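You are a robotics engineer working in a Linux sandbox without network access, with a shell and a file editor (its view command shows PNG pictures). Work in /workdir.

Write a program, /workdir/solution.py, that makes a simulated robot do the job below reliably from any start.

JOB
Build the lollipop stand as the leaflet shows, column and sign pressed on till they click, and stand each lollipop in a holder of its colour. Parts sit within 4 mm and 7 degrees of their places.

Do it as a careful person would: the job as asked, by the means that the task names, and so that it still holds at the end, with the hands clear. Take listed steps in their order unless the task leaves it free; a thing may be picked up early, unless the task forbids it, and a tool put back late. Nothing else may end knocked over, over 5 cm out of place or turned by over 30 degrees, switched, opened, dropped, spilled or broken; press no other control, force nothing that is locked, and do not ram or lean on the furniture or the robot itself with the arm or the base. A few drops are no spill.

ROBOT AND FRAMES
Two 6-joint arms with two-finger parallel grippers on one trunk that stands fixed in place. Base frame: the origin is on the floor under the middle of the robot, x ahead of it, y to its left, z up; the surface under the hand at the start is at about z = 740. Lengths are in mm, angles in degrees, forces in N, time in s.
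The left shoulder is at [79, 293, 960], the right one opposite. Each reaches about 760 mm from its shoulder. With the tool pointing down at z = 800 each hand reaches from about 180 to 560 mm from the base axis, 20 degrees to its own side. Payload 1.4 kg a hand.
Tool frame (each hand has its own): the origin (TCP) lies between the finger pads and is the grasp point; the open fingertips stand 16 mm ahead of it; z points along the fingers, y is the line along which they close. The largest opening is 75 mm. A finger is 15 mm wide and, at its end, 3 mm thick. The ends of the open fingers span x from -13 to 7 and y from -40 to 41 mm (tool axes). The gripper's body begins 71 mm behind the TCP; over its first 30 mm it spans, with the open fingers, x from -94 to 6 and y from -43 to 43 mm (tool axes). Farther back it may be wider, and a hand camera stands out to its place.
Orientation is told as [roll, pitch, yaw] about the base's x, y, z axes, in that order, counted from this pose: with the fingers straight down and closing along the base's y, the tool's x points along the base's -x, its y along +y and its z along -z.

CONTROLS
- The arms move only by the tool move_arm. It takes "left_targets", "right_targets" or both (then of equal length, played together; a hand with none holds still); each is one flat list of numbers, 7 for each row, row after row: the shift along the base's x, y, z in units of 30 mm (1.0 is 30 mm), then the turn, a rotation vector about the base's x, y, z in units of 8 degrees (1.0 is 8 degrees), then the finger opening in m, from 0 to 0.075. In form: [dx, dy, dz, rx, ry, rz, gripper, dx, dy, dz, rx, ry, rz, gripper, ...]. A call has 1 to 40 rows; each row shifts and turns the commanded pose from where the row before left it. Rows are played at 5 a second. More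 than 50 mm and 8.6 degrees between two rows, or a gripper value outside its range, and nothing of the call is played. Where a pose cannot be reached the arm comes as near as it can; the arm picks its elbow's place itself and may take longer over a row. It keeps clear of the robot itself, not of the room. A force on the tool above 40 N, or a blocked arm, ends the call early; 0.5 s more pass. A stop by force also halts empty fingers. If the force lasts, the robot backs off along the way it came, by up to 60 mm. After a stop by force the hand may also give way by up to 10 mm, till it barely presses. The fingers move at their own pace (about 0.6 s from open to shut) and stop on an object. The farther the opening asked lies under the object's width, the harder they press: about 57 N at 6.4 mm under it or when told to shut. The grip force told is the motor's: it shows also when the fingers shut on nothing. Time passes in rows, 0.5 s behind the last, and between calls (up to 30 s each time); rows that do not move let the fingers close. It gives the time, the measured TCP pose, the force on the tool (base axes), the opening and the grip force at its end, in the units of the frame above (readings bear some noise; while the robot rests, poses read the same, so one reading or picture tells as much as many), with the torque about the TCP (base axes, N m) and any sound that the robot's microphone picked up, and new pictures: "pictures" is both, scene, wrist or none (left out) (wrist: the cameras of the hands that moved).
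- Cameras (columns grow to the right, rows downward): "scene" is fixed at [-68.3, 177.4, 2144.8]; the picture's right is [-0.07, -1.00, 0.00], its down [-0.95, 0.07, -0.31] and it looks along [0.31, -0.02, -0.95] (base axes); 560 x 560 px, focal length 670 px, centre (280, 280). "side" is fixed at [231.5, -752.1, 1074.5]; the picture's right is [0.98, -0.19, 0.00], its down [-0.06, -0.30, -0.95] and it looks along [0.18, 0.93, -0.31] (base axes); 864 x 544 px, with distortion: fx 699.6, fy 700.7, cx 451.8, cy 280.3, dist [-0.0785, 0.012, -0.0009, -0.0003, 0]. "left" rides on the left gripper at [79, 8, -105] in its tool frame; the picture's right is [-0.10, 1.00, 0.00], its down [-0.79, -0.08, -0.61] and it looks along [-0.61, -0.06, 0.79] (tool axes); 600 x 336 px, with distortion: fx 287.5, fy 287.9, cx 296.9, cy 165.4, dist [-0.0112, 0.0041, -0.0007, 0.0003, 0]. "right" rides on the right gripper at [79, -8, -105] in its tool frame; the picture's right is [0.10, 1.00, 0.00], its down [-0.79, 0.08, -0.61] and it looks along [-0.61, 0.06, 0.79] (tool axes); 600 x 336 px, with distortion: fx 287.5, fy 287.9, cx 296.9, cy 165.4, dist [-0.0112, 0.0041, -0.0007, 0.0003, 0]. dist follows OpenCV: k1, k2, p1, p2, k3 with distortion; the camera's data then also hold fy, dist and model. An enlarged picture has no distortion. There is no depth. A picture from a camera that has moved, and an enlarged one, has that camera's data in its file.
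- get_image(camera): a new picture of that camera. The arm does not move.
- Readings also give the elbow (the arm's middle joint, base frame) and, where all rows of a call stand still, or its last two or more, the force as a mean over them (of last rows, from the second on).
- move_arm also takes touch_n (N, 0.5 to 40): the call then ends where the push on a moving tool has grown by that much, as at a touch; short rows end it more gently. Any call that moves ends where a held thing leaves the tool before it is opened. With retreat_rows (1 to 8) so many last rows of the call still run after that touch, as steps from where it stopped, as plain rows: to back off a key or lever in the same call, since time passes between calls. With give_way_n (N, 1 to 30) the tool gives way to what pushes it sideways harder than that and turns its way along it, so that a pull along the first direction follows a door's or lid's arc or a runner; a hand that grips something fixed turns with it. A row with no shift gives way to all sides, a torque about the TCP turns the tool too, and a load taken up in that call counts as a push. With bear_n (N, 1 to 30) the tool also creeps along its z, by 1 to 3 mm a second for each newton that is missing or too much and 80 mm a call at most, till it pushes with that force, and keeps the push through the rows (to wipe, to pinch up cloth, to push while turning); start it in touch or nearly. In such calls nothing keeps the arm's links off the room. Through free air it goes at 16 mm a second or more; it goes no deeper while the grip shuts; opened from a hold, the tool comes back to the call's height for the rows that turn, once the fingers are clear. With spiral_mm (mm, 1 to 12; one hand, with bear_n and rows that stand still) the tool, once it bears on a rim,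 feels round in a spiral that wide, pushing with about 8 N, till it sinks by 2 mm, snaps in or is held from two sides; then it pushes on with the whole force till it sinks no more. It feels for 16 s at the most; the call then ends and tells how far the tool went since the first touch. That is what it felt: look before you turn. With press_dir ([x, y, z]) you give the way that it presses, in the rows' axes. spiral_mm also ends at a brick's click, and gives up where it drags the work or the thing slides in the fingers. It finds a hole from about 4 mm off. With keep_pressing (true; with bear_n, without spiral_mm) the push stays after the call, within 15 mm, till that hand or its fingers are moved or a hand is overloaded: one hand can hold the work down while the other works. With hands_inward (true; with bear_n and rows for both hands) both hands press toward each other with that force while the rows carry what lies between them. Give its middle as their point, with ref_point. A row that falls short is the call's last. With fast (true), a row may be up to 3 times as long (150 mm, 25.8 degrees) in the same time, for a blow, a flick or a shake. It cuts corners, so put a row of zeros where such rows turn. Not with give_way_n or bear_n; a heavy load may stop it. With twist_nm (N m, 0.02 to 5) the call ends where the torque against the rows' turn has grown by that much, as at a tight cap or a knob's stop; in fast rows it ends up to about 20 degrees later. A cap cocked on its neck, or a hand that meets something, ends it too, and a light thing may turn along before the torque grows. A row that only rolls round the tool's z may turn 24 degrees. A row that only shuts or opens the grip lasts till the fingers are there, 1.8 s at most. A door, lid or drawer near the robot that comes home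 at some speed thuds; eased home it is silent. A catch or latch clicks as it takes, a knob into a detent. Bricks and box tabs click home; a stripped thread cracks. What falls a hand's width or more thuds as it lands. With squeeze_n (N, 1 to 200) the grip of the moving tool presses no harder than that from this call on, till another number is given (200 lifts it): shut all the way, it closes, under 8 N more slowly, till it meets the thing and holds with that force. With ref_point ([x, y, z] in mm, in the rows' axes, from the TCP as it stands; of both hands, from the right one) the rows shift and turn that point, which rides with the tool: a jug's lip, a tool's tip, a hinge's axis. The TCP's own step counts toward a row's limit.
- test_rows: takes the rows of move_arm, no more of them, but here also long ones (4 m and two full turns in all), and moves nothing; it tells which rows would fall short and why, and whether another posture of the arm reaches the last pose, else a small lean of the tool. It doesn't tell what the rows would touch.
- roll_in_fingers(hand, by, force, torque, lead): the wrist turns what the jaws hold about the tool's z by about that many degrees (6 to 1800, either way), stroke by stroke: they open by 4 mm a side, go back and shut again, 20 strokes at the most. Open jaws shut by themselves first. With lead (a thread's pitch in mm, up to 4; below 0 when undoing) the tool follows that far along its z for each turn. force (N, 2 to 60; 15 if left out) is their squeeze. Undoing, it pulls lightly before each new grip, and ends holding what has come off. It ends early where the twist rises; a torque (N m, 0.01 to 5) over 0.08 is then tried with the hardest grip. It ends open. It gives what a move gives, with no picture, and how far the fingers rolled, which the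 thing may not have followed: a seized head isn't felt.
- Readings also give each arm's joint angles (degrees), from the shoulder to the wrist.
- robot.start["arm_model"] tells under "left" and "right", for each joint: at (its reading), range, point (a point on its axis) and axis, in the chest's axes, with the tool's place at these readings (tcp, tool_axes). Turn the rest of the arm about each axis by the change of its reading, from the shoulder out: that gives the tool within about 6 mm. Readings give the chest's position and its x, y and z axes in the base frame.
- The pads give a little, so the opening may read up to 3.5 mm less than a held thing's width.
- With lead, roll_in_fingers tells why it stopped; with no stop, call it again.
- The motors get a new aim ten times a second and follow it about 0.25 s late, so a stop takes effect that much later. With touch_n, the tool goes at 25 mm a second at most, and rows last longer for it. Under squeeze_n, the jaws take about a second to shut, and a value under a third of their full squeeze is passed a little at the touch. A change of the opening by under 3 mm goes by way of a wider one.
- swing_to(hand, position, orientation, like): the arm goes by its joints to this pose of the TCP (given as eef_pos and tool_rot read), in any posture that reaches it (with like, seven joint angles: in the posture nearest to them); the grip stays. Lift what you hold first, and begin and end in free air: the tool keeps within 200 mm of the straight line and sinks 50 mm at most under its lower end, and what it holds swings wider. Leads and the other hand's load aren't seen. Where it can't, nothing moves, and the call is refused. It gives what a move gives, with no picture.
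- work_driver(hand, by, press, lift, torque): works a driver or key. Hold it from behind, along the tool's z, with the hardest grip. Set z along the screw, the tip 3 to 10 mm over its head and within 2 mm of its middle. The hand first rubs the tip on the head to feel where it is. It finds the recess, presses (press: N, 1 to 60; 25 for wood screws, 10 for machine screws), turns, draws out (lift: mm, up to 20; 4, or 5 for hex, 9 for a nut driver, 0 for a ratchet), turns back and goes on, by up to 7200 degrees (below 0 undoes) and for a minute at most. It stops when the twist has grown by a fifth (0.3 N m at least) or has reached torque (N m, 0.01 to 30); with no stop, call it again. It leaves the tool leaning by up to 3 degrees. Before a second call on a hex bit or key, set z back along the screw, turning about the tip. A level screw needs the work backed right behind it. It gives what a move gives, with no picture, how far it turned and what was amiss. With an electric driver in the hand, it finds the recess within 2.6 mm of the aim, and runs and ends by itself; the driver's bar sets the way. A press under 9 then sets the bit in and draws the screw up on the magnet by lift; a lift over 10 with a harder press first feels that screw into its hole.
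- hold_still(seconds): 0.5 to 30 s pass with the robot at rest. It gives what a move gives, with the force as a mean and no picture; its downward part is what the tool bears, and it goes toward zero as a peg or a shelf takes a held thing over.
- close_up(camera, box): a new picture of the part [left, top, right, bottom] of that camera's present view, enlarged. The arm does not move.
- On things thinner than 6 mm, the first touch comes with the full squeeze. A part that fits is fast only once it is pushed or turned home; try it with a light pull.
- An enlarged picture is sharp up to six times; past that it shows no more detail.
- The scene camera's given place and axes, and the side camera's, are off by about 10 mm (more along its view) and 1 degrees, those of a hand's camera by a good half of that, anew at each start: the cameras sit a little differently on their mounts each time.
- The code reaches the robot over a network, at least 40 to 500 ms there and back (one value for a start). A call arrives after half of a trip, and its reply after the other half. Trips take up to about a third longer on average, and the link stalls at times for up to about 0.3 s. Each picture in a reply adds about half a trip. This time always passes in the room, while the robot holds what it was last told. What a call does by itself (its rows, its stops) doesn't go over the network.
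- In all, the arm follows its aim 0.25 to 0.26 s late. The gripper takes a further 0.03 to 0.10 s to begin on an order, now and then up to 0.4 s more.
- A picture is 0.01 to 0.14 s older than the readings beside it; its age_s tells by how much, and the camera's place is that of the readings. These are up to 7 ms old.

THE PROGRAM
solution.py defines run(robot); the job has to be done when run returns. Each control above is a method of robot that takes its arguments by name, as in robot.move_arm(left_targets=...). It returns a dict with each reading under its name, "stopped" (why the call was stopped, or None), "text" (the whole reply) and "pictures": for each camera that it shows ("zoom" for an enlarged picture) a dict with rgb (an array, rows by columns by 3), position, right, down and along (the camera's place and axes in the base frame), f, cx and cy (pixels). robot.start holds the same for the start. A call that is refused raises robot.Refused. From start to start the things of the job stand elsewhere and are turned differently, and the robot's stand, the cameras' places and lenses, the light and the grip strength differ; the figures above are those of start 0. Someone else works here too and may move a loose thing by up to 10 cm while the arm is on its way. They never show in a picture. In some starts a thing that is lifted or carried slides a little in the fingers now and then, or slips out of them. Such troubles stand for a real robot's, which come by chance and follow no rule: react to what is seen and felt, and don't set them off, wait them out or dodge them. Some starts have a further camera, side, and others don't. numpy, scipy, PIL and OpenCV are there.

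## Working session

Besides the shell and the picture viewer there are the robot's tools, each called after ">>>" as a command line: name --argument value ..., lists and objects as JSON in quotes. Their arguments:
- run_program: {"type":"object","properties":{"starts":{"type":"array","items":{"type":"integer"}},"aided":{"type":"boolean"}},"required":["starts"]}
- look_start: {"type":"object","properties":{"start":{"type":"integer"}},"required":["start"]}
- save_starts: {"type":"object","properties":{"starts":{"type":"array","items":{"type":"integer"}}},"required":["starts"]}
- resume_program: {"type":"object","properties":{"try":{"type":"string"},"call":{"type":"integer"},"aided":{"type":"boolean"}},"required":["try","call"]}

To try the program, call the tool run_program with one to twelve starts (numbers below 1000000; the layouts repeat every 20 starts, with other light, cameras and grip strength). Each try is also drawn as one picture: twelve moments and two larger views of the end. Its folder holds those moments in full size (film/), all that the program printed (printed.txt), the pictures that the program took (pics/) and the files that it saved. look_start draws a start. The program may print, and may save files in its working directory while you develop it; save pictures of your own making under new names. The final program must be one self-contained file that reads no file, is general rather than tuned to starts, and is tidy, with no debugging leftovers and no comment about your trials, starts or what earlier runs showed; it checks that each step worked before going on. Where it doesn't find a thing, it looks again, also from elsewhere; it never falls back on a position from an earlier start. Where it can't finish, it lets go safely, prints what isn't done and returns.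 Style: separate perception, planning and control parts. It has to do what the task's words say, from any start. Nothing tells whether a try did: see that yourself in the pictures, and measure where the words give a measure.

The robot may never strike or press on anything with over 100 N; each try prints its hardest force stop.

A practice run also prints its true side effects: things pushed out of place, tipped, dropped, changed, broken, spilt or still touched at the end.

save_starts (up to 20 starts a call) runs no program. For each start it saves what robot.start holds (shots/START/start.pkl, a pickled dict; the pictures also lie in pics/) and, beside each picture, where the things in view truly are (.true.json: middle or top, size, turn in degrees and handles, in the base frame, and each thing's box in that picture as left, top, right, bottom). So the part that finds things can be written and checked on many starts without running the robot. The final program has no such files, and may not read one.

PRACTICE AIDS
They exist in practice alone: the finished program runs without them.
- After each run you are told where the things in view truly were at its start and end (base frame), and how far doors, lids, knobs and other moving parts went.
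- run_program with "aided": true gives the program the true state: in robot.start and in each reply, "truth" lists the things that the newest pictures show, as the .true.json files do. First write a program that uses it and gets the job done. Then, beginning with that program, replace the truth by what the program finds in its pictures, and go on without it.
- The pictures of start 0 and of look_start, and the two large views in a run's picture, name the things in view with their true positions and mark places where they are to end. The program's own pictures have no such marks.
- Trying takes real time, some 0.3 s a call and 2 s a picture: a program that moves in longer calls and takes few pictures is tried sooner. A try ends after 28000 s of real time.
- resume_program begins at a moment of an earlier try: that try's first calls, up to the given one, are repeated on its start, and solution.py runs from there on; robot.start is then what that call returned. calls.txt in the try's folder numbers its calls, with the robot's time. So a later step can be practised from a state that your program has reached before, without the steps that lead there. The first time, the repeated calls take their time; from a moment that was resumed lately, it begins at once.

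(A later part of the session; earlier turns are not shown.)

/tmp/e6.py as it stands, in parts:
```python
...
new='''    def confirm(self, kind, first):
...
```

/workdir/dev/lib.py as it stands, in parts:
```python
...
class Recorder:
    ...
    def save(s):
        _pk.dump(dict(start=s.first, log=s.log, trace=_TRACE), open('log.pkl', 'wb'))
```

>>> run_program --starts '[14412,15513,16614,17715,18816,19917,21018,22119]' --aided false

```text
start 14412: the program ran to its end; ended at 1272 s after 652 calls; force stops 0; side effects: none; picture: runs/022_start14412/film.png
truly, at the start (base frame, mm): large stand tier middle [426.0, 271.0, 752.0], turned 3.0 degrees; small stand tier middle [445.0, -111.0, 752.0], turned 88.0 degrees; cherry lollipop middle [237.0, -232.0, 748.0], turned -89.0 degrees; apple lollipop middle [260.0, 207.0, 748.0], turned -91.0 degrees; cherry lollipop middle [267.0, 426.0, 748.0], turned -80.0 degrees; apple lollipop middle [273.0, 539.0, 748.0], turned -126.0 degrees; cherry lollipop middle [274.0, -37.0, 748.0], turned -89.0 degrees; apple lollipop middle [244.0, 373.0, 748.0], turned -86.0 degrees; cherry lollipop middle [217.0, -289.0, 748.0], turned -74.0 degrees; apple lollipop middle [359.0, -391.0, 748.0], turned -63.0 degrees; grape lollipop middle [267.0, -187.0, 748.0], turned -91.0 degrees; grape lollipop middle [246.0, 257.0, 748.0], turned -93.0 degrees; grape lollipop middle [265.0, -135.0, 748.0], turned -84.0 degrees; grape lollipop middle [212.0, 324.0, 748.0], turned -89.0 degrees; stand column middle [462.0, 494.0, 806.0], turned 57.0 degrees; stand sign middle [394.0, -256.0, 802.0], turned 88.0 degrees
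truly, at the end (base frame, mm): large stand tier middle [385.0, 70.0, 768.0], turned 0.0 degrees; small stand tier middle [385.0, 71.0, 882.0], turned 180.0 degrees; cherry lollipop middle [382.0, -6.0, 808.0], turned -59.0 degrees; apple lollipop middle [333.0, 21.0, 808.0], turned -120.0 degrees; cherry lollipop middle [454.0, 70.0, 808.0], turned -110.0 degrees; apple lollipop middle [436.0, 122.0, 808.0], turned -140.0 degrees; cherry lollipop middle [383.0, 140.0, 808.0], turned -99.0 degrees; apple lollipop middle [333.0, 118.0, 808.0], turned -130.0 degrees; cherry lollipop middle [310.0, 73.0, 808.0], turned -9.0 degrees; apple lollipop middle [436.0, 15.0, 808.0], turned -39.0 degrees; grape lollipop middle [355.0, 41.0, 922.0], turned -119.0 degrees; grape lollipop middle [416.0, 96.0, 922.0], turned -120.0 degrees; grape lollipop middle [415.0, 46.0, 922.0], turned -48.0 degrees; grape lollipop middle [353.0, 98.0, 922.0], turned -109.0 degrees; stand column middle [385.0, 70.0, 846.0], turned 0.0 degrees; stand sign middle [385.0, 70.0, 956.0], turned 90.0 degrees
The stand is built, and each lollipop stands in a holder of its colour.

start 15513: the program ran to its end; ended at 1360 s after 651 calls; force stops 0; side effects: none; picture: runs/022_start15513/film.png
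truly, at the start (base frame, mm): large stand tier middle [605.0, 388.0, 752.0], turned 74.0 degrees; small stand tier middle [555.0, -105.0, 752.0], turned 95.0 degrees; cherry lollipop middle [356.0, -172.0, 748.0], turned -87.0 degrees; apple lollipop middle [424.0, 242.0, 748.0], turned -78.0 degrees; cherry lollipop middle [391.0, 482.0, 748.0], turned -90.0 degrees; apple lollipop middle [468.0, 574.0, 748.0], turned -108.0 degrees; cherry lollipop middle [358.0, 44.0, 748.0], turned -70.0 degrees; apple lollipop middle [353.0, 427.0, 748.0], turned -98.0 degrees; cherry lollipop middle [446.0, -224.0, 748.0], turned -89.0 degrees; apple lollipop middle [535.0, -340.0, 748.0], turned -93.0 degrees; grape lollipop middle [435.0, -116.0, 748.0], turned -90.0 degrees; grape lollipop middle [417.0, 308.0, 748.0], turned -89.0 degrees; grape lollipop middle [394.0, -37.0, 748.0], turned -95.0 degrees; grape lollipop middle [407.0, 376.0, 748.0], turned -88.0 degrees; stand column middle [762.0, 427.0, 806.0], turned 180.0 degrees; stand sign middle [651.0, 35.0, 802.0], turned 0.0 degrees
truly, at the end (base frame, mm): large stand tier middle [535.0, 120.0, 768.0], turned 90.0 degrees; small stand tier middle [535.0, 120.0, 882.0], turned 180.0 degrees; cherry lollipop middle [459.0, 119.0, 808.0], turned -79.0 degrees; apple lollipop middle [588.0, 169.0, 808.0], turned -139.0 degrees; cherry lollipop middle [607.0, 123.0, 808.0], turned -158.0 degrees; apple lollipop middle [486.0, 171.0, 808.0], turned -79.0 degrees; cherry lollipop middle [534.0, 196.0, 808.0], turned -89.0 degrees; apple lollipop middle [485.0, 65.0, 808.0], turned -119.0 degrees; cherry lollipop middle [537.0, 49.0, 808.0], turned -57.0 degrees; apple lollipop middle [583.0, 67.0, 808.0],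 turned -48.0 degrees; grape lollipop middle [505.0, 88.0, 922.0], turned -49.0 degrees; grape lollipop middle [567.0, 91.0, 922.0], turned -119.0 degrees; grape lollipop middle [504.0, 149.0, 922.0], turned -119.0 degrees; grape lollipop middle [566.0, 148.0, 922.0], turned -100.0 degrees; stand column middle [535.0, 120.0, 846.0], turned -180.0 degrees; stand sign middle [535.0, 120.0, 956.0], turned 0.0 degrees
The stand is built, and each lollipop stands in a holder of its colour.

start 16614: the program ran to its end; ended at 1318 s after 675 calls; force stops 0; side effects: none; picture: runs/022_start16614/film.png
truly, at the start (base frame, mm): large stand tier middle [531.0, 288.0, 752.0], turned -88.0 degrees; small stand tier middle [584.0, -90.0, 752.0], turned 17.0 degrees; cherry lollipop middle [387.0, -223.0, 748.0], turned -80.0 degrees; apple lollipop middle [316.0, 170.0, 748.0], turned -122.0 degrees; cherry lollipop middle [339.0, 430.0, 748.0], turned -104.0 degrees; apple lollipop middle [378.0, 527.0, 748.0], turned -119.0 degrees; cherry lollipop middle [430.0, -45.0, 748.0], turned -82.0 degrees; apple lollipop middle [350.0, 365.0, 748.0], turned -95.0 degrees; cherry lollipop middle [304.0, -307.0, 748.0], turned -92.0 degrees; apple lollipop middle [425.0, -378.0, 748.0], turned -125.0 degrees; grape lollipop middle [349.0, -163.0, 748.0], turned -86.0 degrees; grape lollipop middle [380.0, 261.0, 748.0], turned -89.0 degrees; grape lollipop middle [310.0, -10.0, 748.0], turned -66.0 degrees; grape lollipop middle [369.0, 307.0, 748.0], turned -90.0 degrees; stand column middle [446.0, 450.0, 806.0], turned 85.0 degrees; stand sign middle [466.0, -147.0, 802.0], turned -21.0 degrees
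truly, at the end (base frame, mm): large stand tier middle [485.0, 71.0, 768.0], turned -90.0 degrees; small stand tier middle [485.0, 70.0, 882.0], turned 179.0 degrees; cherry lollipop middle [488.0, -4.0, 808.0], turned -59.0 degrees; apple lollipop middle [433.0, 121.0, 808.0], turned -129.0 degrees; cherry lollipop middle [560.0, 68.0, 808.0], turned -109.0 degrees; apple lollipop middle [535.0, 21.0, 808.0], turned -158.0 degrees; cherry lollipop middle [483.0, 145.0, 808.0], turned -99.0 degrees; apple lollipop middle [538.0, 125.0, 808.0], turned -71.0 degrees; cherry lollipop middle [411.0, 71.0, 808.0], turned -19.0 degrees; apple lollipop middle [431.0, 16.0, 808.0], turned 10.0 degrees; grape lollipop middle [459.0, 45.0, 922.0], turned -58.0 degrees; grape lollipop middle [516.0, 96.0, 922.0], turned -129.0 degrees; grape lollipop middle [456.0, 96.0, 922.0], turned -120.0 degrees; grape lollipop middle [513.0, 40.0, 922.0], turned -119.0 degrees; stand column middle [485.0, 70.0, 846.0], turned 90.0 degrees; stand sign middle [485.0, 70.0, 956.0], turned 0.0 degrees
The stand is built, and each lollipop stands in a holder of its colour.

start 17715: the program ran to its end; ended at 1234 s after 622 calls; force stops 0; side effects: none; picture: runs/022_start17715/film.png
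truly, at the start (base frame, mm): large stand tier middle [527.0, 410.0, 752.0], turned -95.0 degrees; small stand tier middle [540.0, -20.0, 752.0], turned 113.0 degrees; cherry lollipop middle [415.0, -124.0, 748.0], turned -95.0 degrees; apple lollipop middle [314.0, 225.0, 748.0], turned -112.0 degrees; cherry lollipop middle [317.0, 525.0, 748.0], turned -87.0 degrees; apple lollipop middle [405.0, 621.0, 748.0], turned -129.0 degrees; cherry lollipop middle [328.0, 92.0, 748.0], turned -63.0 degrees; apple lollipop middle [362.0, 473.0, 748.0], turned -81.0 degrees; cherry lollipop middle [364.0, -180.0, 748.0], turned -79.0 degrees; apple lollipop middle [310.0, -260.0, 748.0], turned -110.0 degrees; grape lollipop middle [408.0, -55.0, 748.0], turned -93.0 degrees; grape lollipop middle [356.0, 295.0, 748.0], turned -92.0 degrees; grape lollipop middle [388.0, 7.0, 748.0], turned -100.0 degrees; grape lollipop middle [301.0, 415.0, 748.0], turned -83.0 degrees; stand column middle [479.0, 540.0, 806.0], turned -90.0 degrees; stand sign middle [511.0, -183.0, 802.0], turned -164.0 degrees
truly, at the end (base frame, mm): large stand tier middle [485.0, 170.0, 768.0], turned -90.0 degrees; small stand tier middle [485.0, 170.0, 882.0], turned 90.0 degrees; cherry lollipop middle [484.0, 242.0, 808.0], turned -61.0 degrees; apple lollipop middle [431.0, 223.0, 808.0], turned -71.0 degrees; cherry lollipop middle [558.0, 170.0, 808.0], turned -171.0 degrees; apple lollipop middle [539.0, 220.0, 808.0], turned -71.0 degrees; cherry lollipop middle [411.0, 167.0, 808.0], turned -162.0 degrees; apple lollipop middle [539.0, 119.0, 808.0], turned -31.0 degrees; cherry lollipop middle [481.0, 95.0, 808.0], turned -52.0 degrees; apple lollipop middle [434.0, 121.0,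 808.0], turned -52.0 degrees; grape lollipop middle [456.0, 145.0, 922.0], turned -111.0 degrees; grape lollipop middle [457.0, 200.0, 922.0], turned -111.0 degrees; grape lollipop middle [514.0, 139.0, 922.0], turned -111.0 degrees; grape lollipop middle [513.0, 199.0, 922.0], turned -112.0 degrees; stand column middle [485.0, 170.0, 846.0], turned -90.0 degrees; stand sign middle [485.0, 170.0, 956.0], turned -91.0 degrees
The stand is built, and each lollipop stands in a holder of its colour.

start 18816: the program ran to its end; ended at 1210 s after 597 calls; force stops 0; side effects: none; picture: runs/022_start18816/film.png
truly, at the start (base frame, mm): large stand tier middle [541.0, 191.0, 752.0], turned 124.0 degrees; small stand tier middle [580.0, -203.0, 752.0], turned 63.0 degrees; cherry lollipop middle [377.0, -334.0, 748.0], turned -83.0 degrees; apple lollipop middle [333.0, -2.0, 748.0], turned -95.0 degrees; cherry lollipop middle [343.0, 328.0, 748.0], turned -105.0 degrees; apple lollipop middle [345.0, 408.0, 748.0], turned -113.0 degrees; cherry lollipop middle [413.0, -157.0, 748.0], turned -89.0 degrees; apple lollipop middle [330.0, 261.0, 748.0], turned -95.0 degrees; cherry lollipop middle [372.0, -407.0, 748.0], turned -91.0 degrees; apple lollipop middle [444.0, -495.0, 748.0], turned -60.0 degrees; grape lollipop middle [368.0, -267.0, 748.0], turned -70.0 degrees; grape lollipop middle [327.0, 86.0, 748.0], turned -58.0 degrees; grape lollipop middle [355.0, -207.0, 748.0], turned -86.0 degrees; grape lollipop middle [311.0, 200.0, 748.0], turned -96.0 degrees; stand column middle [562.0, 366.0, 806.0], turned 160.0 degrees; stand sign middle [475.0, -341.0, 802.0], turned 132.0 degrees
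truly, at the end (base frame, mm): large stand tier middle [485.0, -30.0, 768.0], turned -180.0 degrees; small stand tier middle [485.0, -30.0, 882.0], turned 90.0 degrees; cherry lollipop middle [558.0, -28.0, 808.0], turned 2.0 degrees; apple lollipop middle [534.0, 23.0, 808.0], turned -138.0 degrees; cherry lollipop middle [483.0, 43.0, 808.0], turned -99.0 degrees; apple lollipop middle [435.0, -83.0, 808.0], turned -118.0 degrees; cherry lollipop middle [413.0, -28.0, 808.0], turned -28.0 degrees; apple lollipop middle [432.0, 19.0, 808.0], turned -128.0 degrees; cherry lollipop middle [488.0, -105.0, 808.0], turned -69.0 degrees; apple lollipop middle [538.0, -79.0, 808.0], turned -38.0 degrees; grape lollipop middle [455.0, -54.0, 922.0], turned -57.0 degrees; grape lollipop middle [510.0, 1.0, 922.0], turned -60.0 degrees; grape lollipop middle [514.0, -56.0, 922.0], turned -60.0 degrees; grape lollipop middle [459.0, -3.0, 922.0], turned -128.0 degrees; stand column middle [485.0, -30.0, 846.0], turned 180.0 degrees; stand sign middle [485.0, -30.0, 956.0], turned 179.0 degrees
The stand is built, and each lollipop stands in a holder of its colour.

start 19917: the program ran to its end; ended at 1170 s after 598 calls; force stops 0; side effects: none; picture: runs/022_start19917/film.png
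truly, at the start (base frame, mm): large stand tier middle [522.0, 272.0, 752.0], turned 13.0 degrees; small stand tier middle [462.0, -233.0, 752.0], turned 30.0 degrees; cherry lollipop middle [301.0, -285.0, 748.0], turned -81.0 degrees; apple lollipop middle [290.0, 81.0, 748.0], turned -74.0 degrees; cherry lollipop middle [290.0, 386.0, 748.0], turned -90.0 degrees; apple lollipop middle [277.0, 465.0, 748.0], turned -79.0 degrees; cherry lollipop middle [374.0, -92.0, 748.0], turned -95.0 degrees; apple lollipop middle [318.0, 340.0, 748.0], turned -90.0 degrees; cherry lollipop middle [346.0, -354.0, 748.0], turned -95.0 degrees; apple lollipop middle [434.0, -453.0, 748.0], turned -107.0 degrees; grape lollipop middle [289.0, -219.0, 748.0], turned -102.0 degrees; grape lollipop middle [320.0, 195.0, 748.0], turned -105.0 degrees; grape lollipop middle [257.0, -149.0, 748.0], turned -82.0 degrees; grape lollipop middle [339.0, 278.0, 748.0], turned -72.0 degrees; stand column middle [392.0, 499.0, 806.0], turned -115.0 degrees; stand sign middle [252.0, -29.0, 802.0], turned -40.0 degrees
truly, at the end (base frame, mm): large stand tier middle [435.0, 20.0, 768.0], turned 0.0 degrees; small stand tier middle [435.0, 20.0, 882.0], turned -2.0 degrees; cherry lollipop middle [510.0, 23.0, 808.0], turned -22.0 degrees; apple lollipop middle [486.0, -29.0, 808.0], turned -112.0 degrees; cherry lollipop middle [438.0, 91.0, 808.0], turned -112.0 degrees; apple lollipop middle [386.0, 69.0, 808.0], turned -131.0 degrees; cherry lollipop middle [434.0, -53.0, 808.0], turned -71.0 degrees; apple lollipop middle [488.0, 69.0, 808.0], turned -152.0 degrees; cherry lollipop middle [362.0, 23.0, 808.0], turned -21.0 degrees; apple lollipop middle [384.0, -28.0, 808.0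], turned -50.0 degrees; grape lollipop middle [405.0, -10.0, 922.0], turned -62.0 degrees; grape lollipop middle [465.0, 46.0, 922.0], turned -133.0 degrees; grape lollipop middle [459.0, -11.0, 922.0], turned -63.0 degrees; grape lollipop middle [407.0, 45.0, 922.0], turned -136.0 degrees; stand column middle [435.0, 20.0, 846.0], turned 180.0 degrees; stand sign middle [435.0, 20.0, 956.0], turned 0.0 degrees
The stand is built, and each lollipop stands in a holder of its colour.

start 21018: the program ran to its end; ended at 1274 s after 625 calls; force stops 0; side effects: none; picture: runs/022_start21018/film.png
truly, at the start (base frame, mm): large stand tier middle [530.0, 260.0, 752.0], turned 18.0 degrees; small stand tier middle [484.0, -248.0, 752.0], turned -93.0 degrees; cherry lollipop middle [264.0, -281.0, 748.0], turned -72.0 degrees; apple lollipop middle [258.0, 129.0, 748.0], turned -100.0 degrees; cherry lollipop middle [266.0, 376.0, 748.0], turned -79.0 degrees; apple lollipop middle [363.0, 444.0, 748.0], turned -78.0 degrees; cherry lollipop middle [274.0, -66.0, 748.0], turned -123.0 degrees; apple lollipop middle [331.0, 313.0, 748.0], turned -94.0 degrees; cherry lollipop middle [281.0, -350.0, 748.0], turned -90.0 degrees; apple lollipop middle [350.0, -453.0, 748.0], turned -84.0 degrees; grape lollipop middle [357.0, -213.0, 748.0], turned -94.0 degrees; grape lollipop middle [305.0, 205.0, 748.0], turned -74.0 degrees; grape lollipop middle [397.0, -134.0, 748.0], turned -66.0 degrees; grape lollipop middle [269.0, 266.0, 748.0], turned -89.0 degrees; stand column middle [473.0, 426.0, 806.0], turned 131.0 degrees; stand sign middle [407.0, -386.0, 802.0], turned -39.0 degrees
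truly, at the end (base frame, mm): large stand tier middle [435.0, 20.0, 768.0], turned 90.0 degrees; small stand tier middle [435.0, 20.0, 882.0], turned -90.0 degrees; cherry lollipop middle [359.0, 18.0, 808.0], turned -20.0 degrees; apple lollipop middle [386.0, -31.0, 808.0], turned -99.0 degrees; cherry lollipop middle [509.0, 17.0, 808.0], turned -109.0 degrees; apple lollipop middle [384.0, 74.0, 808.0], turned -79.0 degrees; cherry lollipop middle [435.0, -50.0, 808.0], turned -60.0 degrees; apple lollipop middle [487.0, 68.0, 808.0], turned -150.0 degrees; cherry lollipop middle [436.0, 96.0, 808.0], turned -111.0 degrees; apple lollipop middle [488.0, -35.0, 808.0], turned -109.0 degrees; grape lollipop middle [404.0, -6.0, 922.0], turned -64.0 degrees; grape lollipop middle [407.0, 50.0, 922.0], turned -120.0 degrees; grape lollipop middle [465.0, -7.0, 922.0], turned -48.0 degrees; grape lollipop middle [466.0, 48.0, 922.0], turned -119.0 degrees; stand column middle [435.0, 20.0, 846.0], turned 90.0 degrees; stand sign middle [435.0, 20.0, 956.0], turned -2.0 degrees
The stand is built, and each lollipop stands in a holder of its colour.

start 22119: the program ran to its end; ended at 1314 s after 606 calls; force stops 0; side effects: none; picture: runs/022_start22119/film.png
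truly, at the start (base frame, mm): large stand tier middle [444.0, 253.0, 752.0], turned -80.0 degrees; small stand tier middle [461.0, -148.0, 752.0], turned 33.0 degrees; cherry lollipop middle [285.0, -274.0, 748.0], turned -98.0 degrees; apple lollipop middle [272.0, 158.0, 748.0], turned -90.0 degrees; cherry lollipop middle [335.0, 381.0, 748.0], turned -89.0 degrees; apple lollipop middle [346.0, 485.0, 748.0], turned -122.0 degrees; cherry lollipop middle [212.0, -18.0, 748.0], turned -108.0 degrees; apple lollipop middle [255.0, 325.0, 748.0], turned -95.0 degrees; cherry lollipop middle [256.0, -336.0, 748.0], turned -79.0 degrees; apple lollipop middle [217.0, -416.0, 748.0], turned -114.0 degrees; grape lollipop middle [223.0, -208.0, 748.0], turned -82.0 degrees; grape lollipop middle [246.0, 209.0, 748.0], turned -92.0 degrees; grape lollipop middle [290.0, -108.0, 748.0], turned -70.0 degrees; grape lollipop middle [269.0, 270.0, 748.0], turned -93.0 degrees; stand column middle [225.0, 525.0, 806.0], turned 143.0 degrees; stand sign middle [410.0, -294.0, 802.0], turned -55.0 degrees
truly, at the end (base frame, mm): large stand tier middle [385.0, 20.0, 768.0], turned -90.0 degrees; small stand tier middle [385.0, 20.0, 882.0], turned 88.0 degrees; cherry lollipop middle [311.0, 24.0, 808.0], turned -19.0 degrees; apple lollipop middle [435.0, 72.0, 808.0], turned -140.0 degrees; cherry lollipop middle [457.0, 19.0, 808.0], turned -161.0 degrees; apple lollipop middle [336.0, 70.0, 808.0], turned -141.0 degrees; cherry lollipop middle [384.0, 90.0, 808.0], turned -120.0 degrees; apple lollipop middle [335.0, -33.0, 808.0], turned -120.0 degrees; cherry lollipop middle [386.0, -50.0, 808.0], turned -60.0 degrees; apple lollipop middle [434.0, -34.0,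 808.0], turned -40.0 degrees; grape lollipop middle [413.0, -6.0, 922.0], turned -59.0 degrees; grape lollipop middle [359.0, 47.0, 922.0], turned -120.0 degrees; grape lollipop middle [352.0, -6.0, 922.0], turned -132.0 degrees; grape lollipop middle [417.0, 45.0, 922.0], turned -111.0 degrees; stand column middle [385.0, 20.0, 846.0], turned 89.0 degrees; stand sign middle [385.0, 20.0, 956.0], turned -1.0 degrees
The stand is built, and each lollipop stands in a holder of its colour.
```

View /workdir/runs/022_start22119/film.png

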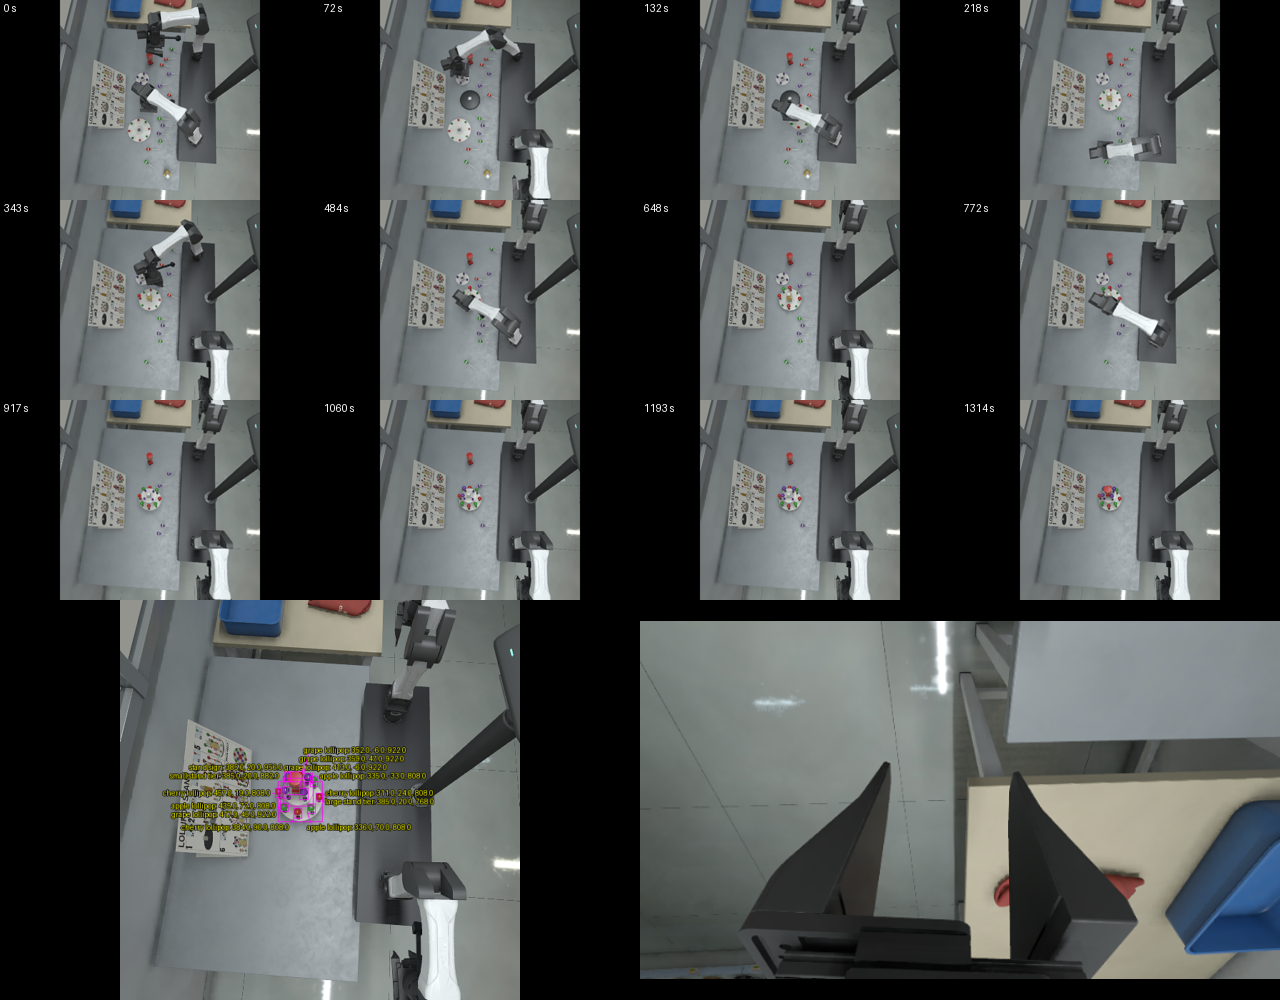

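View /workdir/runs/021_start11109/film.png

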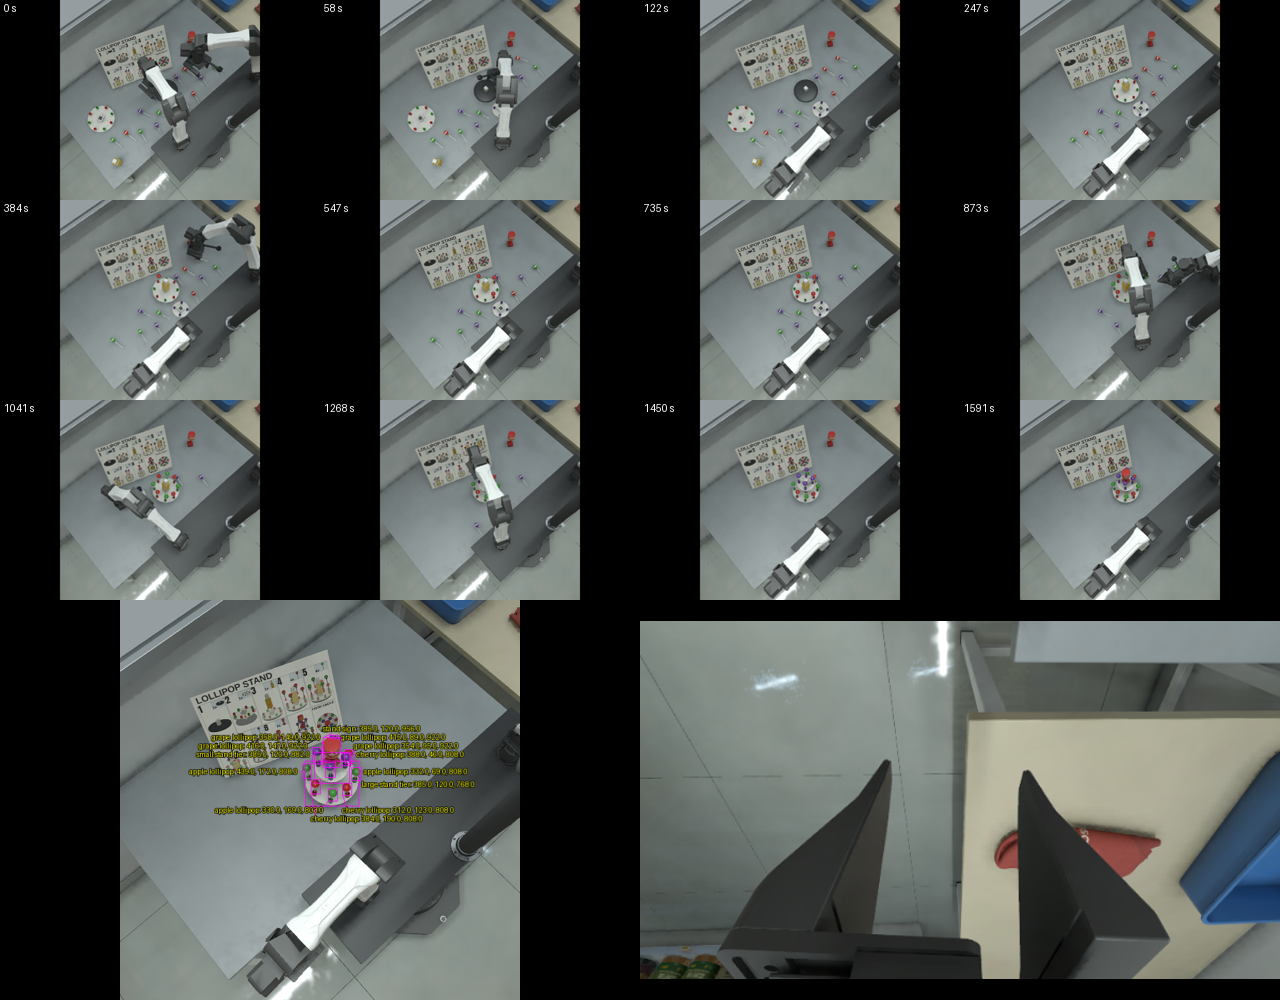

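```bash
cd /workdir; grep -n "print(" solution.py; grep -n -i "click" solution.py | head -40; ls runs/022_start22119/pics | head; ls runs/022_start22119/pics | wc -l
```

```text
2568:        print(job.report())
1123:        """Note that a part is on its seat; a tier has more play there than a part that clicks."""
2097:    def clicked(self):
2098:        """Whether a part was heard to click home, and not to come off again since."""
2099:        return [sound for sound in self.sounds if sound in ("snap", "click", "pop")][-1:] in (["snap"], ["click"])
2339:        """Lower a part to its seat, and press the column and the sign till they click."""
2343:            return arm.miss(home, foot)[2] < play if kind in HOLDERS else arm.clicked()
000_left.json
000_left.png
000_right.json
000_right.png
000_scene.json
000_scene.png
000_side.json
000_side.png
006_scene.json
006_scene.png
326
```

```bash
cd /workdir; for d in runs/021_* runs/022_*; do echo "$d get_image=$(grep -c get_image $d/calls.txt) swings=$(grep -c swing_to $d/calls.txt) calls=$(wc -l < $d/calls.txt)"; done
python - <<'E'
import glob
from PIL import Image
ds=sorted(glob.glob('runs/021_*')+glob.glob('runs/022_*'))
W=Image.new('RGB',(5*300,4*300))
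for i,d in enumerate(ds):
    p=sorted(glob.glob(d+'/pics/*zoom*.png'))[-1]
    W.paste(Image.open(p).convert('RGB').resize((300,300)),((i%5)*300,(i//5)*300))
W.save('view/ends.png')
E
sed -n 2440,2568p solution.py
```

```text
runs/021_start10008 get_image=23 swings=37 calls=630
runs/021_start11109 get_image=22 swings=33 calls=664
runs/021_start1200 get_image=22 swings=36 calls=622
runs/021_start12210 get_image=19 swings=34 calls=595
runs/021_start13311 get_image=22 swings=35 calls=616
runs/021_start2301 get_image=23 swings=36 calls=626
runs/021_start3402 get_image=22 swings=35 calls=631
runs/021_start4503 get_image=23 swings=36 calls=673
runs/021_start5604 get_image=22 swings=34 calls=616
runs/021_start6705 get_image=21 swings=33 calls=589
runs/021_start7806 get_image=23 swings=36 calls=618
runs/021_start8907 get_image=23 swings=36 calls=685
runs/022_start14412 get_image=24 swings=38 calls=652
runs/022_start15513 get_image=26 swings=35 calls=651
runs/022_start16614 get_image=24 swings=39 calls=675
runs/022_start17715 get_image=21 swings=35 calls=622
runs/022_start18816 get_image=20 swings=35 calls=597
runs/022_start19917 get_image=21 swings=33 calls=598
runs/022_start21018 get_image=24 swings=35 calls=625
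runs/022_start22119 get_image=23 swings=34 calls=606
        kind, world, tier = arm.load.kind, self.world, holder[0]

        def insertion(*held):
            choice = self.planner.insertion(arm.side, holder, *held)
            if choice.side is None:
                raise Setback(f"the {kind} lollipop can't be brought to its holder as it is held")
            return choice

        self.swing_stick(arm, insertion().angle)
        self.travel(arm, lifted(drawn_out(insertion(arm.load.pose).tool, arm.load, HOLDER_DEPTH + 7), 2))
        for offset in self.HOLDER_SEARCH:
            self.check_grip(arm)
            seen = self.eyes.check_load(arm, [tier], 10)
            down = shift(*offset) @ insertion(arm.load.pose, arm.pose).tool
            away = np.linalg.norm(arm.miss(drawn_out(down, arm.load, HOLDER_DEPTH + 4), tip_of(arm.load)))
            if seen and away < 5 + np.linalg.norm(offset) and self.dip(arm, holder, down):
                break
            arm.slide(drawn_out(down, arm.load, HOLDER_DEPTH + 5), 5)
        else:
            raise Setback(f"the {kind} lollipop does not go into its holder")
        self.let_go(arm)
        world.filled.append(holder)
        self.calibration.loosen(tier, (0.3, 0.3, 0.05, 0.05, 0.05, 0.6))
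        self.withdraw(arm)
        if not (self.eyes.stands(arm, holder)
                or self.look_at(arm, world.standing(holder), near=arm.joints) and self.eyes.stands(arm, holder)):
            world.doubted.append(world.filled.pop())
            raise Setback(f"the {kind} lollipop does not stand in its holder")

    # ---- The whole

    def advance(self):
        """Put the next thing in its place, or at least bring it nearer."""
        kind = self.world.remaining()[0]
        if not any(thing.kind == kind for thing in self.world.loose):
            if self.slipped_home(kind):
                return
            raise Setback(f"no {kind} {'lollipop ' * (kind in LOLLIPOPS)}was found")
        if kind in LOLLIPOPS:
            thing, holder, onward = self.planner.next_lollipop(kind)
        else:
            thing = next(thing for thing in self.world.loose if thing.kind == kind)
            holder, onward = None, dict.fromkeys(SIDES, 0.0)
        arm, direct = self.take(thing, onward)
        if not direct:
            self.set_down(arm, onward)
        elif holder:
            self.stand_lollipop(arm, holder)
        else:
            self.seat_part(arm)

    def lift_off(self, arm):
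        """If the load is on a post or in a holder, raise it straight up till it is off."""
        kind, world = arm.load.kind, self.world
        foot = apply(arm.pose, tip_of(arm.load) if kind in LOLLIPOPS else arm.load.position)
        tops = [world.mouth(holder) for holder in world.free_holders(kind)] if kind in LOLLIPOPS else \
            [apply(world.seat(kind), (0, 0, HANDLING[kind].overlap))]
        for top in tops:
            if np.linalg.norm((foot - top)[:2]) < 15 and -50 < foot[2] - top[2] < 6:
                arm.slide(lifted(arm.pose, top[2] + 8 - foot[2]), 4)

    def free_hands(self):
        for arm in self.arms.values():
            if arm.load and not arm.holds():
                arm.load = None
            if arm.load:
                self.lift_off(arm)
            if self.planner.space(arm.side, arm.gap, arm.load).clearance(arm.joints)[0] < 12:
                if not arm.load:
                    arm.set_fingers(max(arm.opening, min(arm.gap + 10, 75)))
                self.withdraw(arm)
        for arm in self.arms.values():
            if arm.load:
                self.set_down(self.use(arm.side), dict.fromkeys(SIDES, 0.0))

    def build(self):
        """Go on till a last look finds the stand complete, or till one step has failed too often."""
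        tries, unsure = Counter(), True
        while unsure or self.world.remaining():
            tries[len(self.world.remaining())] += 1
            if tries[len(self.world.remaining())] > self.PATIENCE:
                return
            try:
                if unsure:
                    self.free_hands()
                    self.survey()
                    unsure = False
                if self.world.remaining():
                    for side in sorted({*SIDES} - self.studied):
                        self.calibrate(side)
                    self.advance()
                    self.planner.attempt = 0
                    self.park()
                    unsure = not (self.world.remaining() and self.eyes.unchanged())
            except (Setback, self.robot.Refused, ValueError) as setback:  # A fit or a plan may be degenerate.
                self.last_setback = setback
                self.planner.attempt += 1
                unsure = True

    def finish(self):
        """Leave the hands empty and clear of the work."""
        for _ in range(3):
            with suppress(Setback, self.robot.Refused):
                self.free_hands()
                self.park()
                return
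            self.planner.attempt += 1
        for arm in self.arms.values():
            with suppress(Setback, self.robot.Refused):
                if arm.load:
                    arm.slide(self.planner.lowest(arm.side, arm.pose, arm.gap, arm.load))
                    self.let_go(arm)
                    self.withdraw(arm)

    def report(self):
        left = [f"{count} {kind} lollipop(s)" if kind in LOLLIPOPS else f"the {kind}"
                for kind, count in Counter(self.world.remaining()).items()]
        if left:
            return f"Not done: {', '.join(left)}. Last trouble: {self.last_setback}."
        return "The stand is built, and each lollipop stands in a holder of its colour."


def run(robot):
    job = Job(robot)
    try:
        job.build()
    finally:
        job.finish()
        print(job.report())
```

View /workdir/view/ends.png

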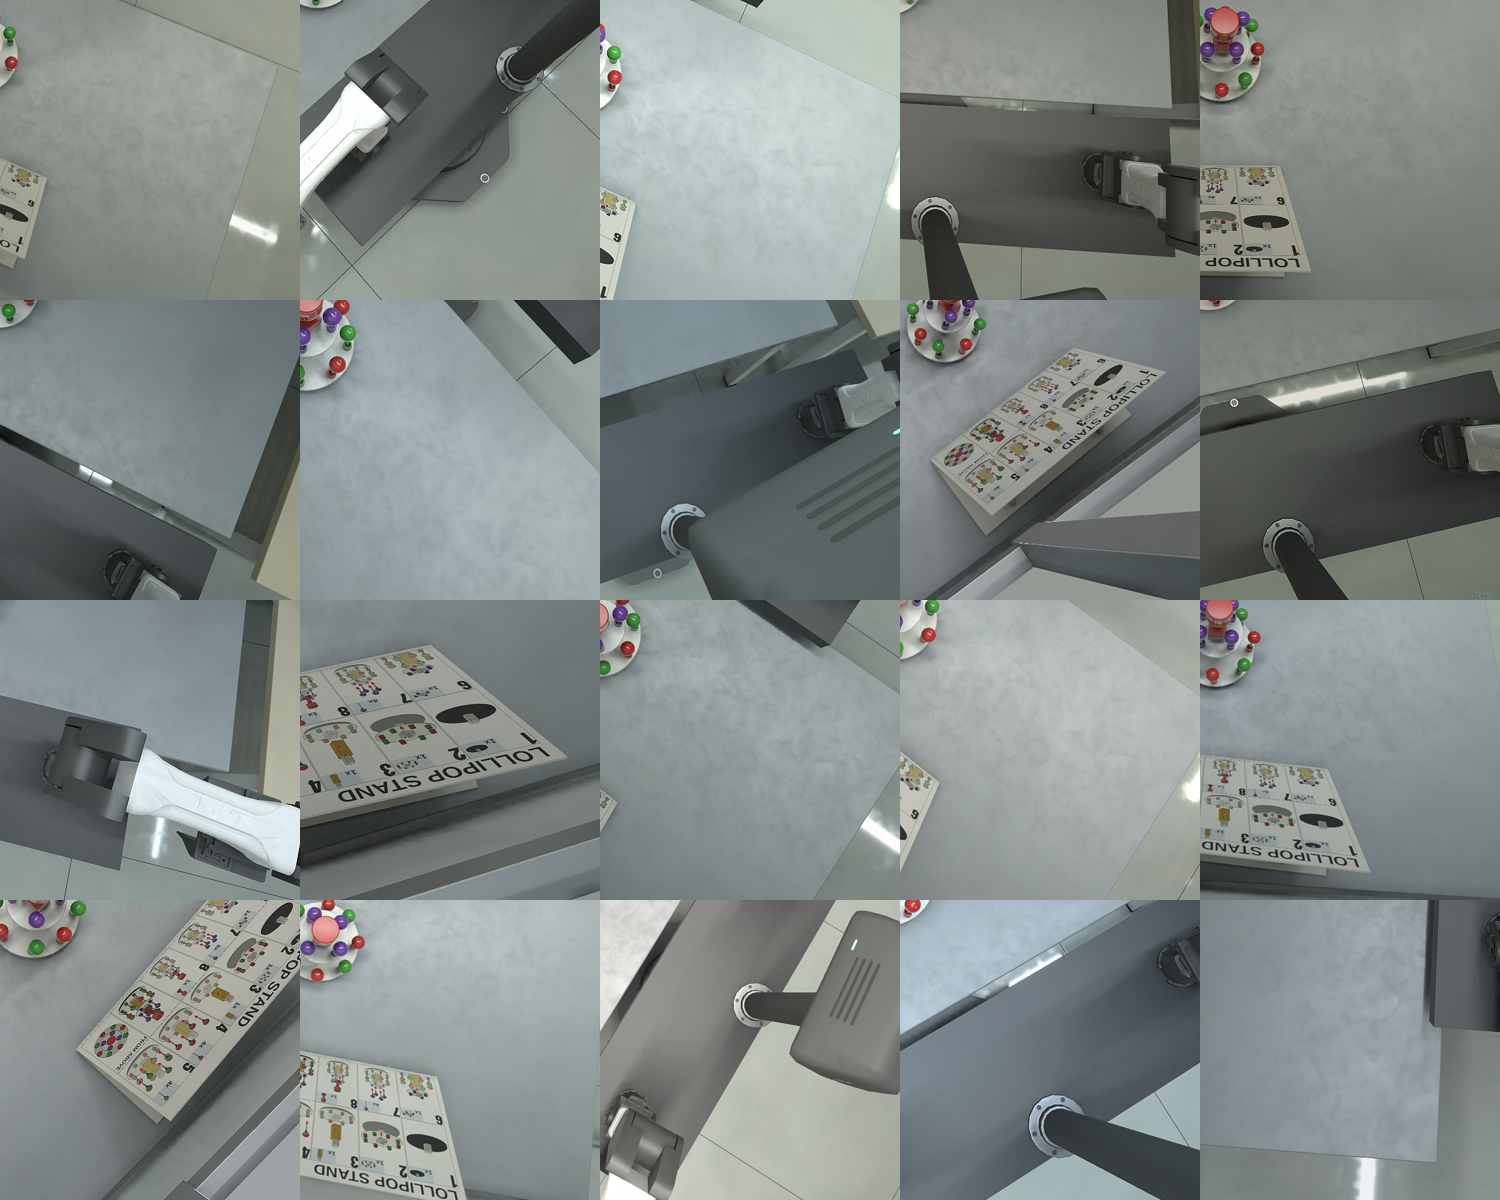

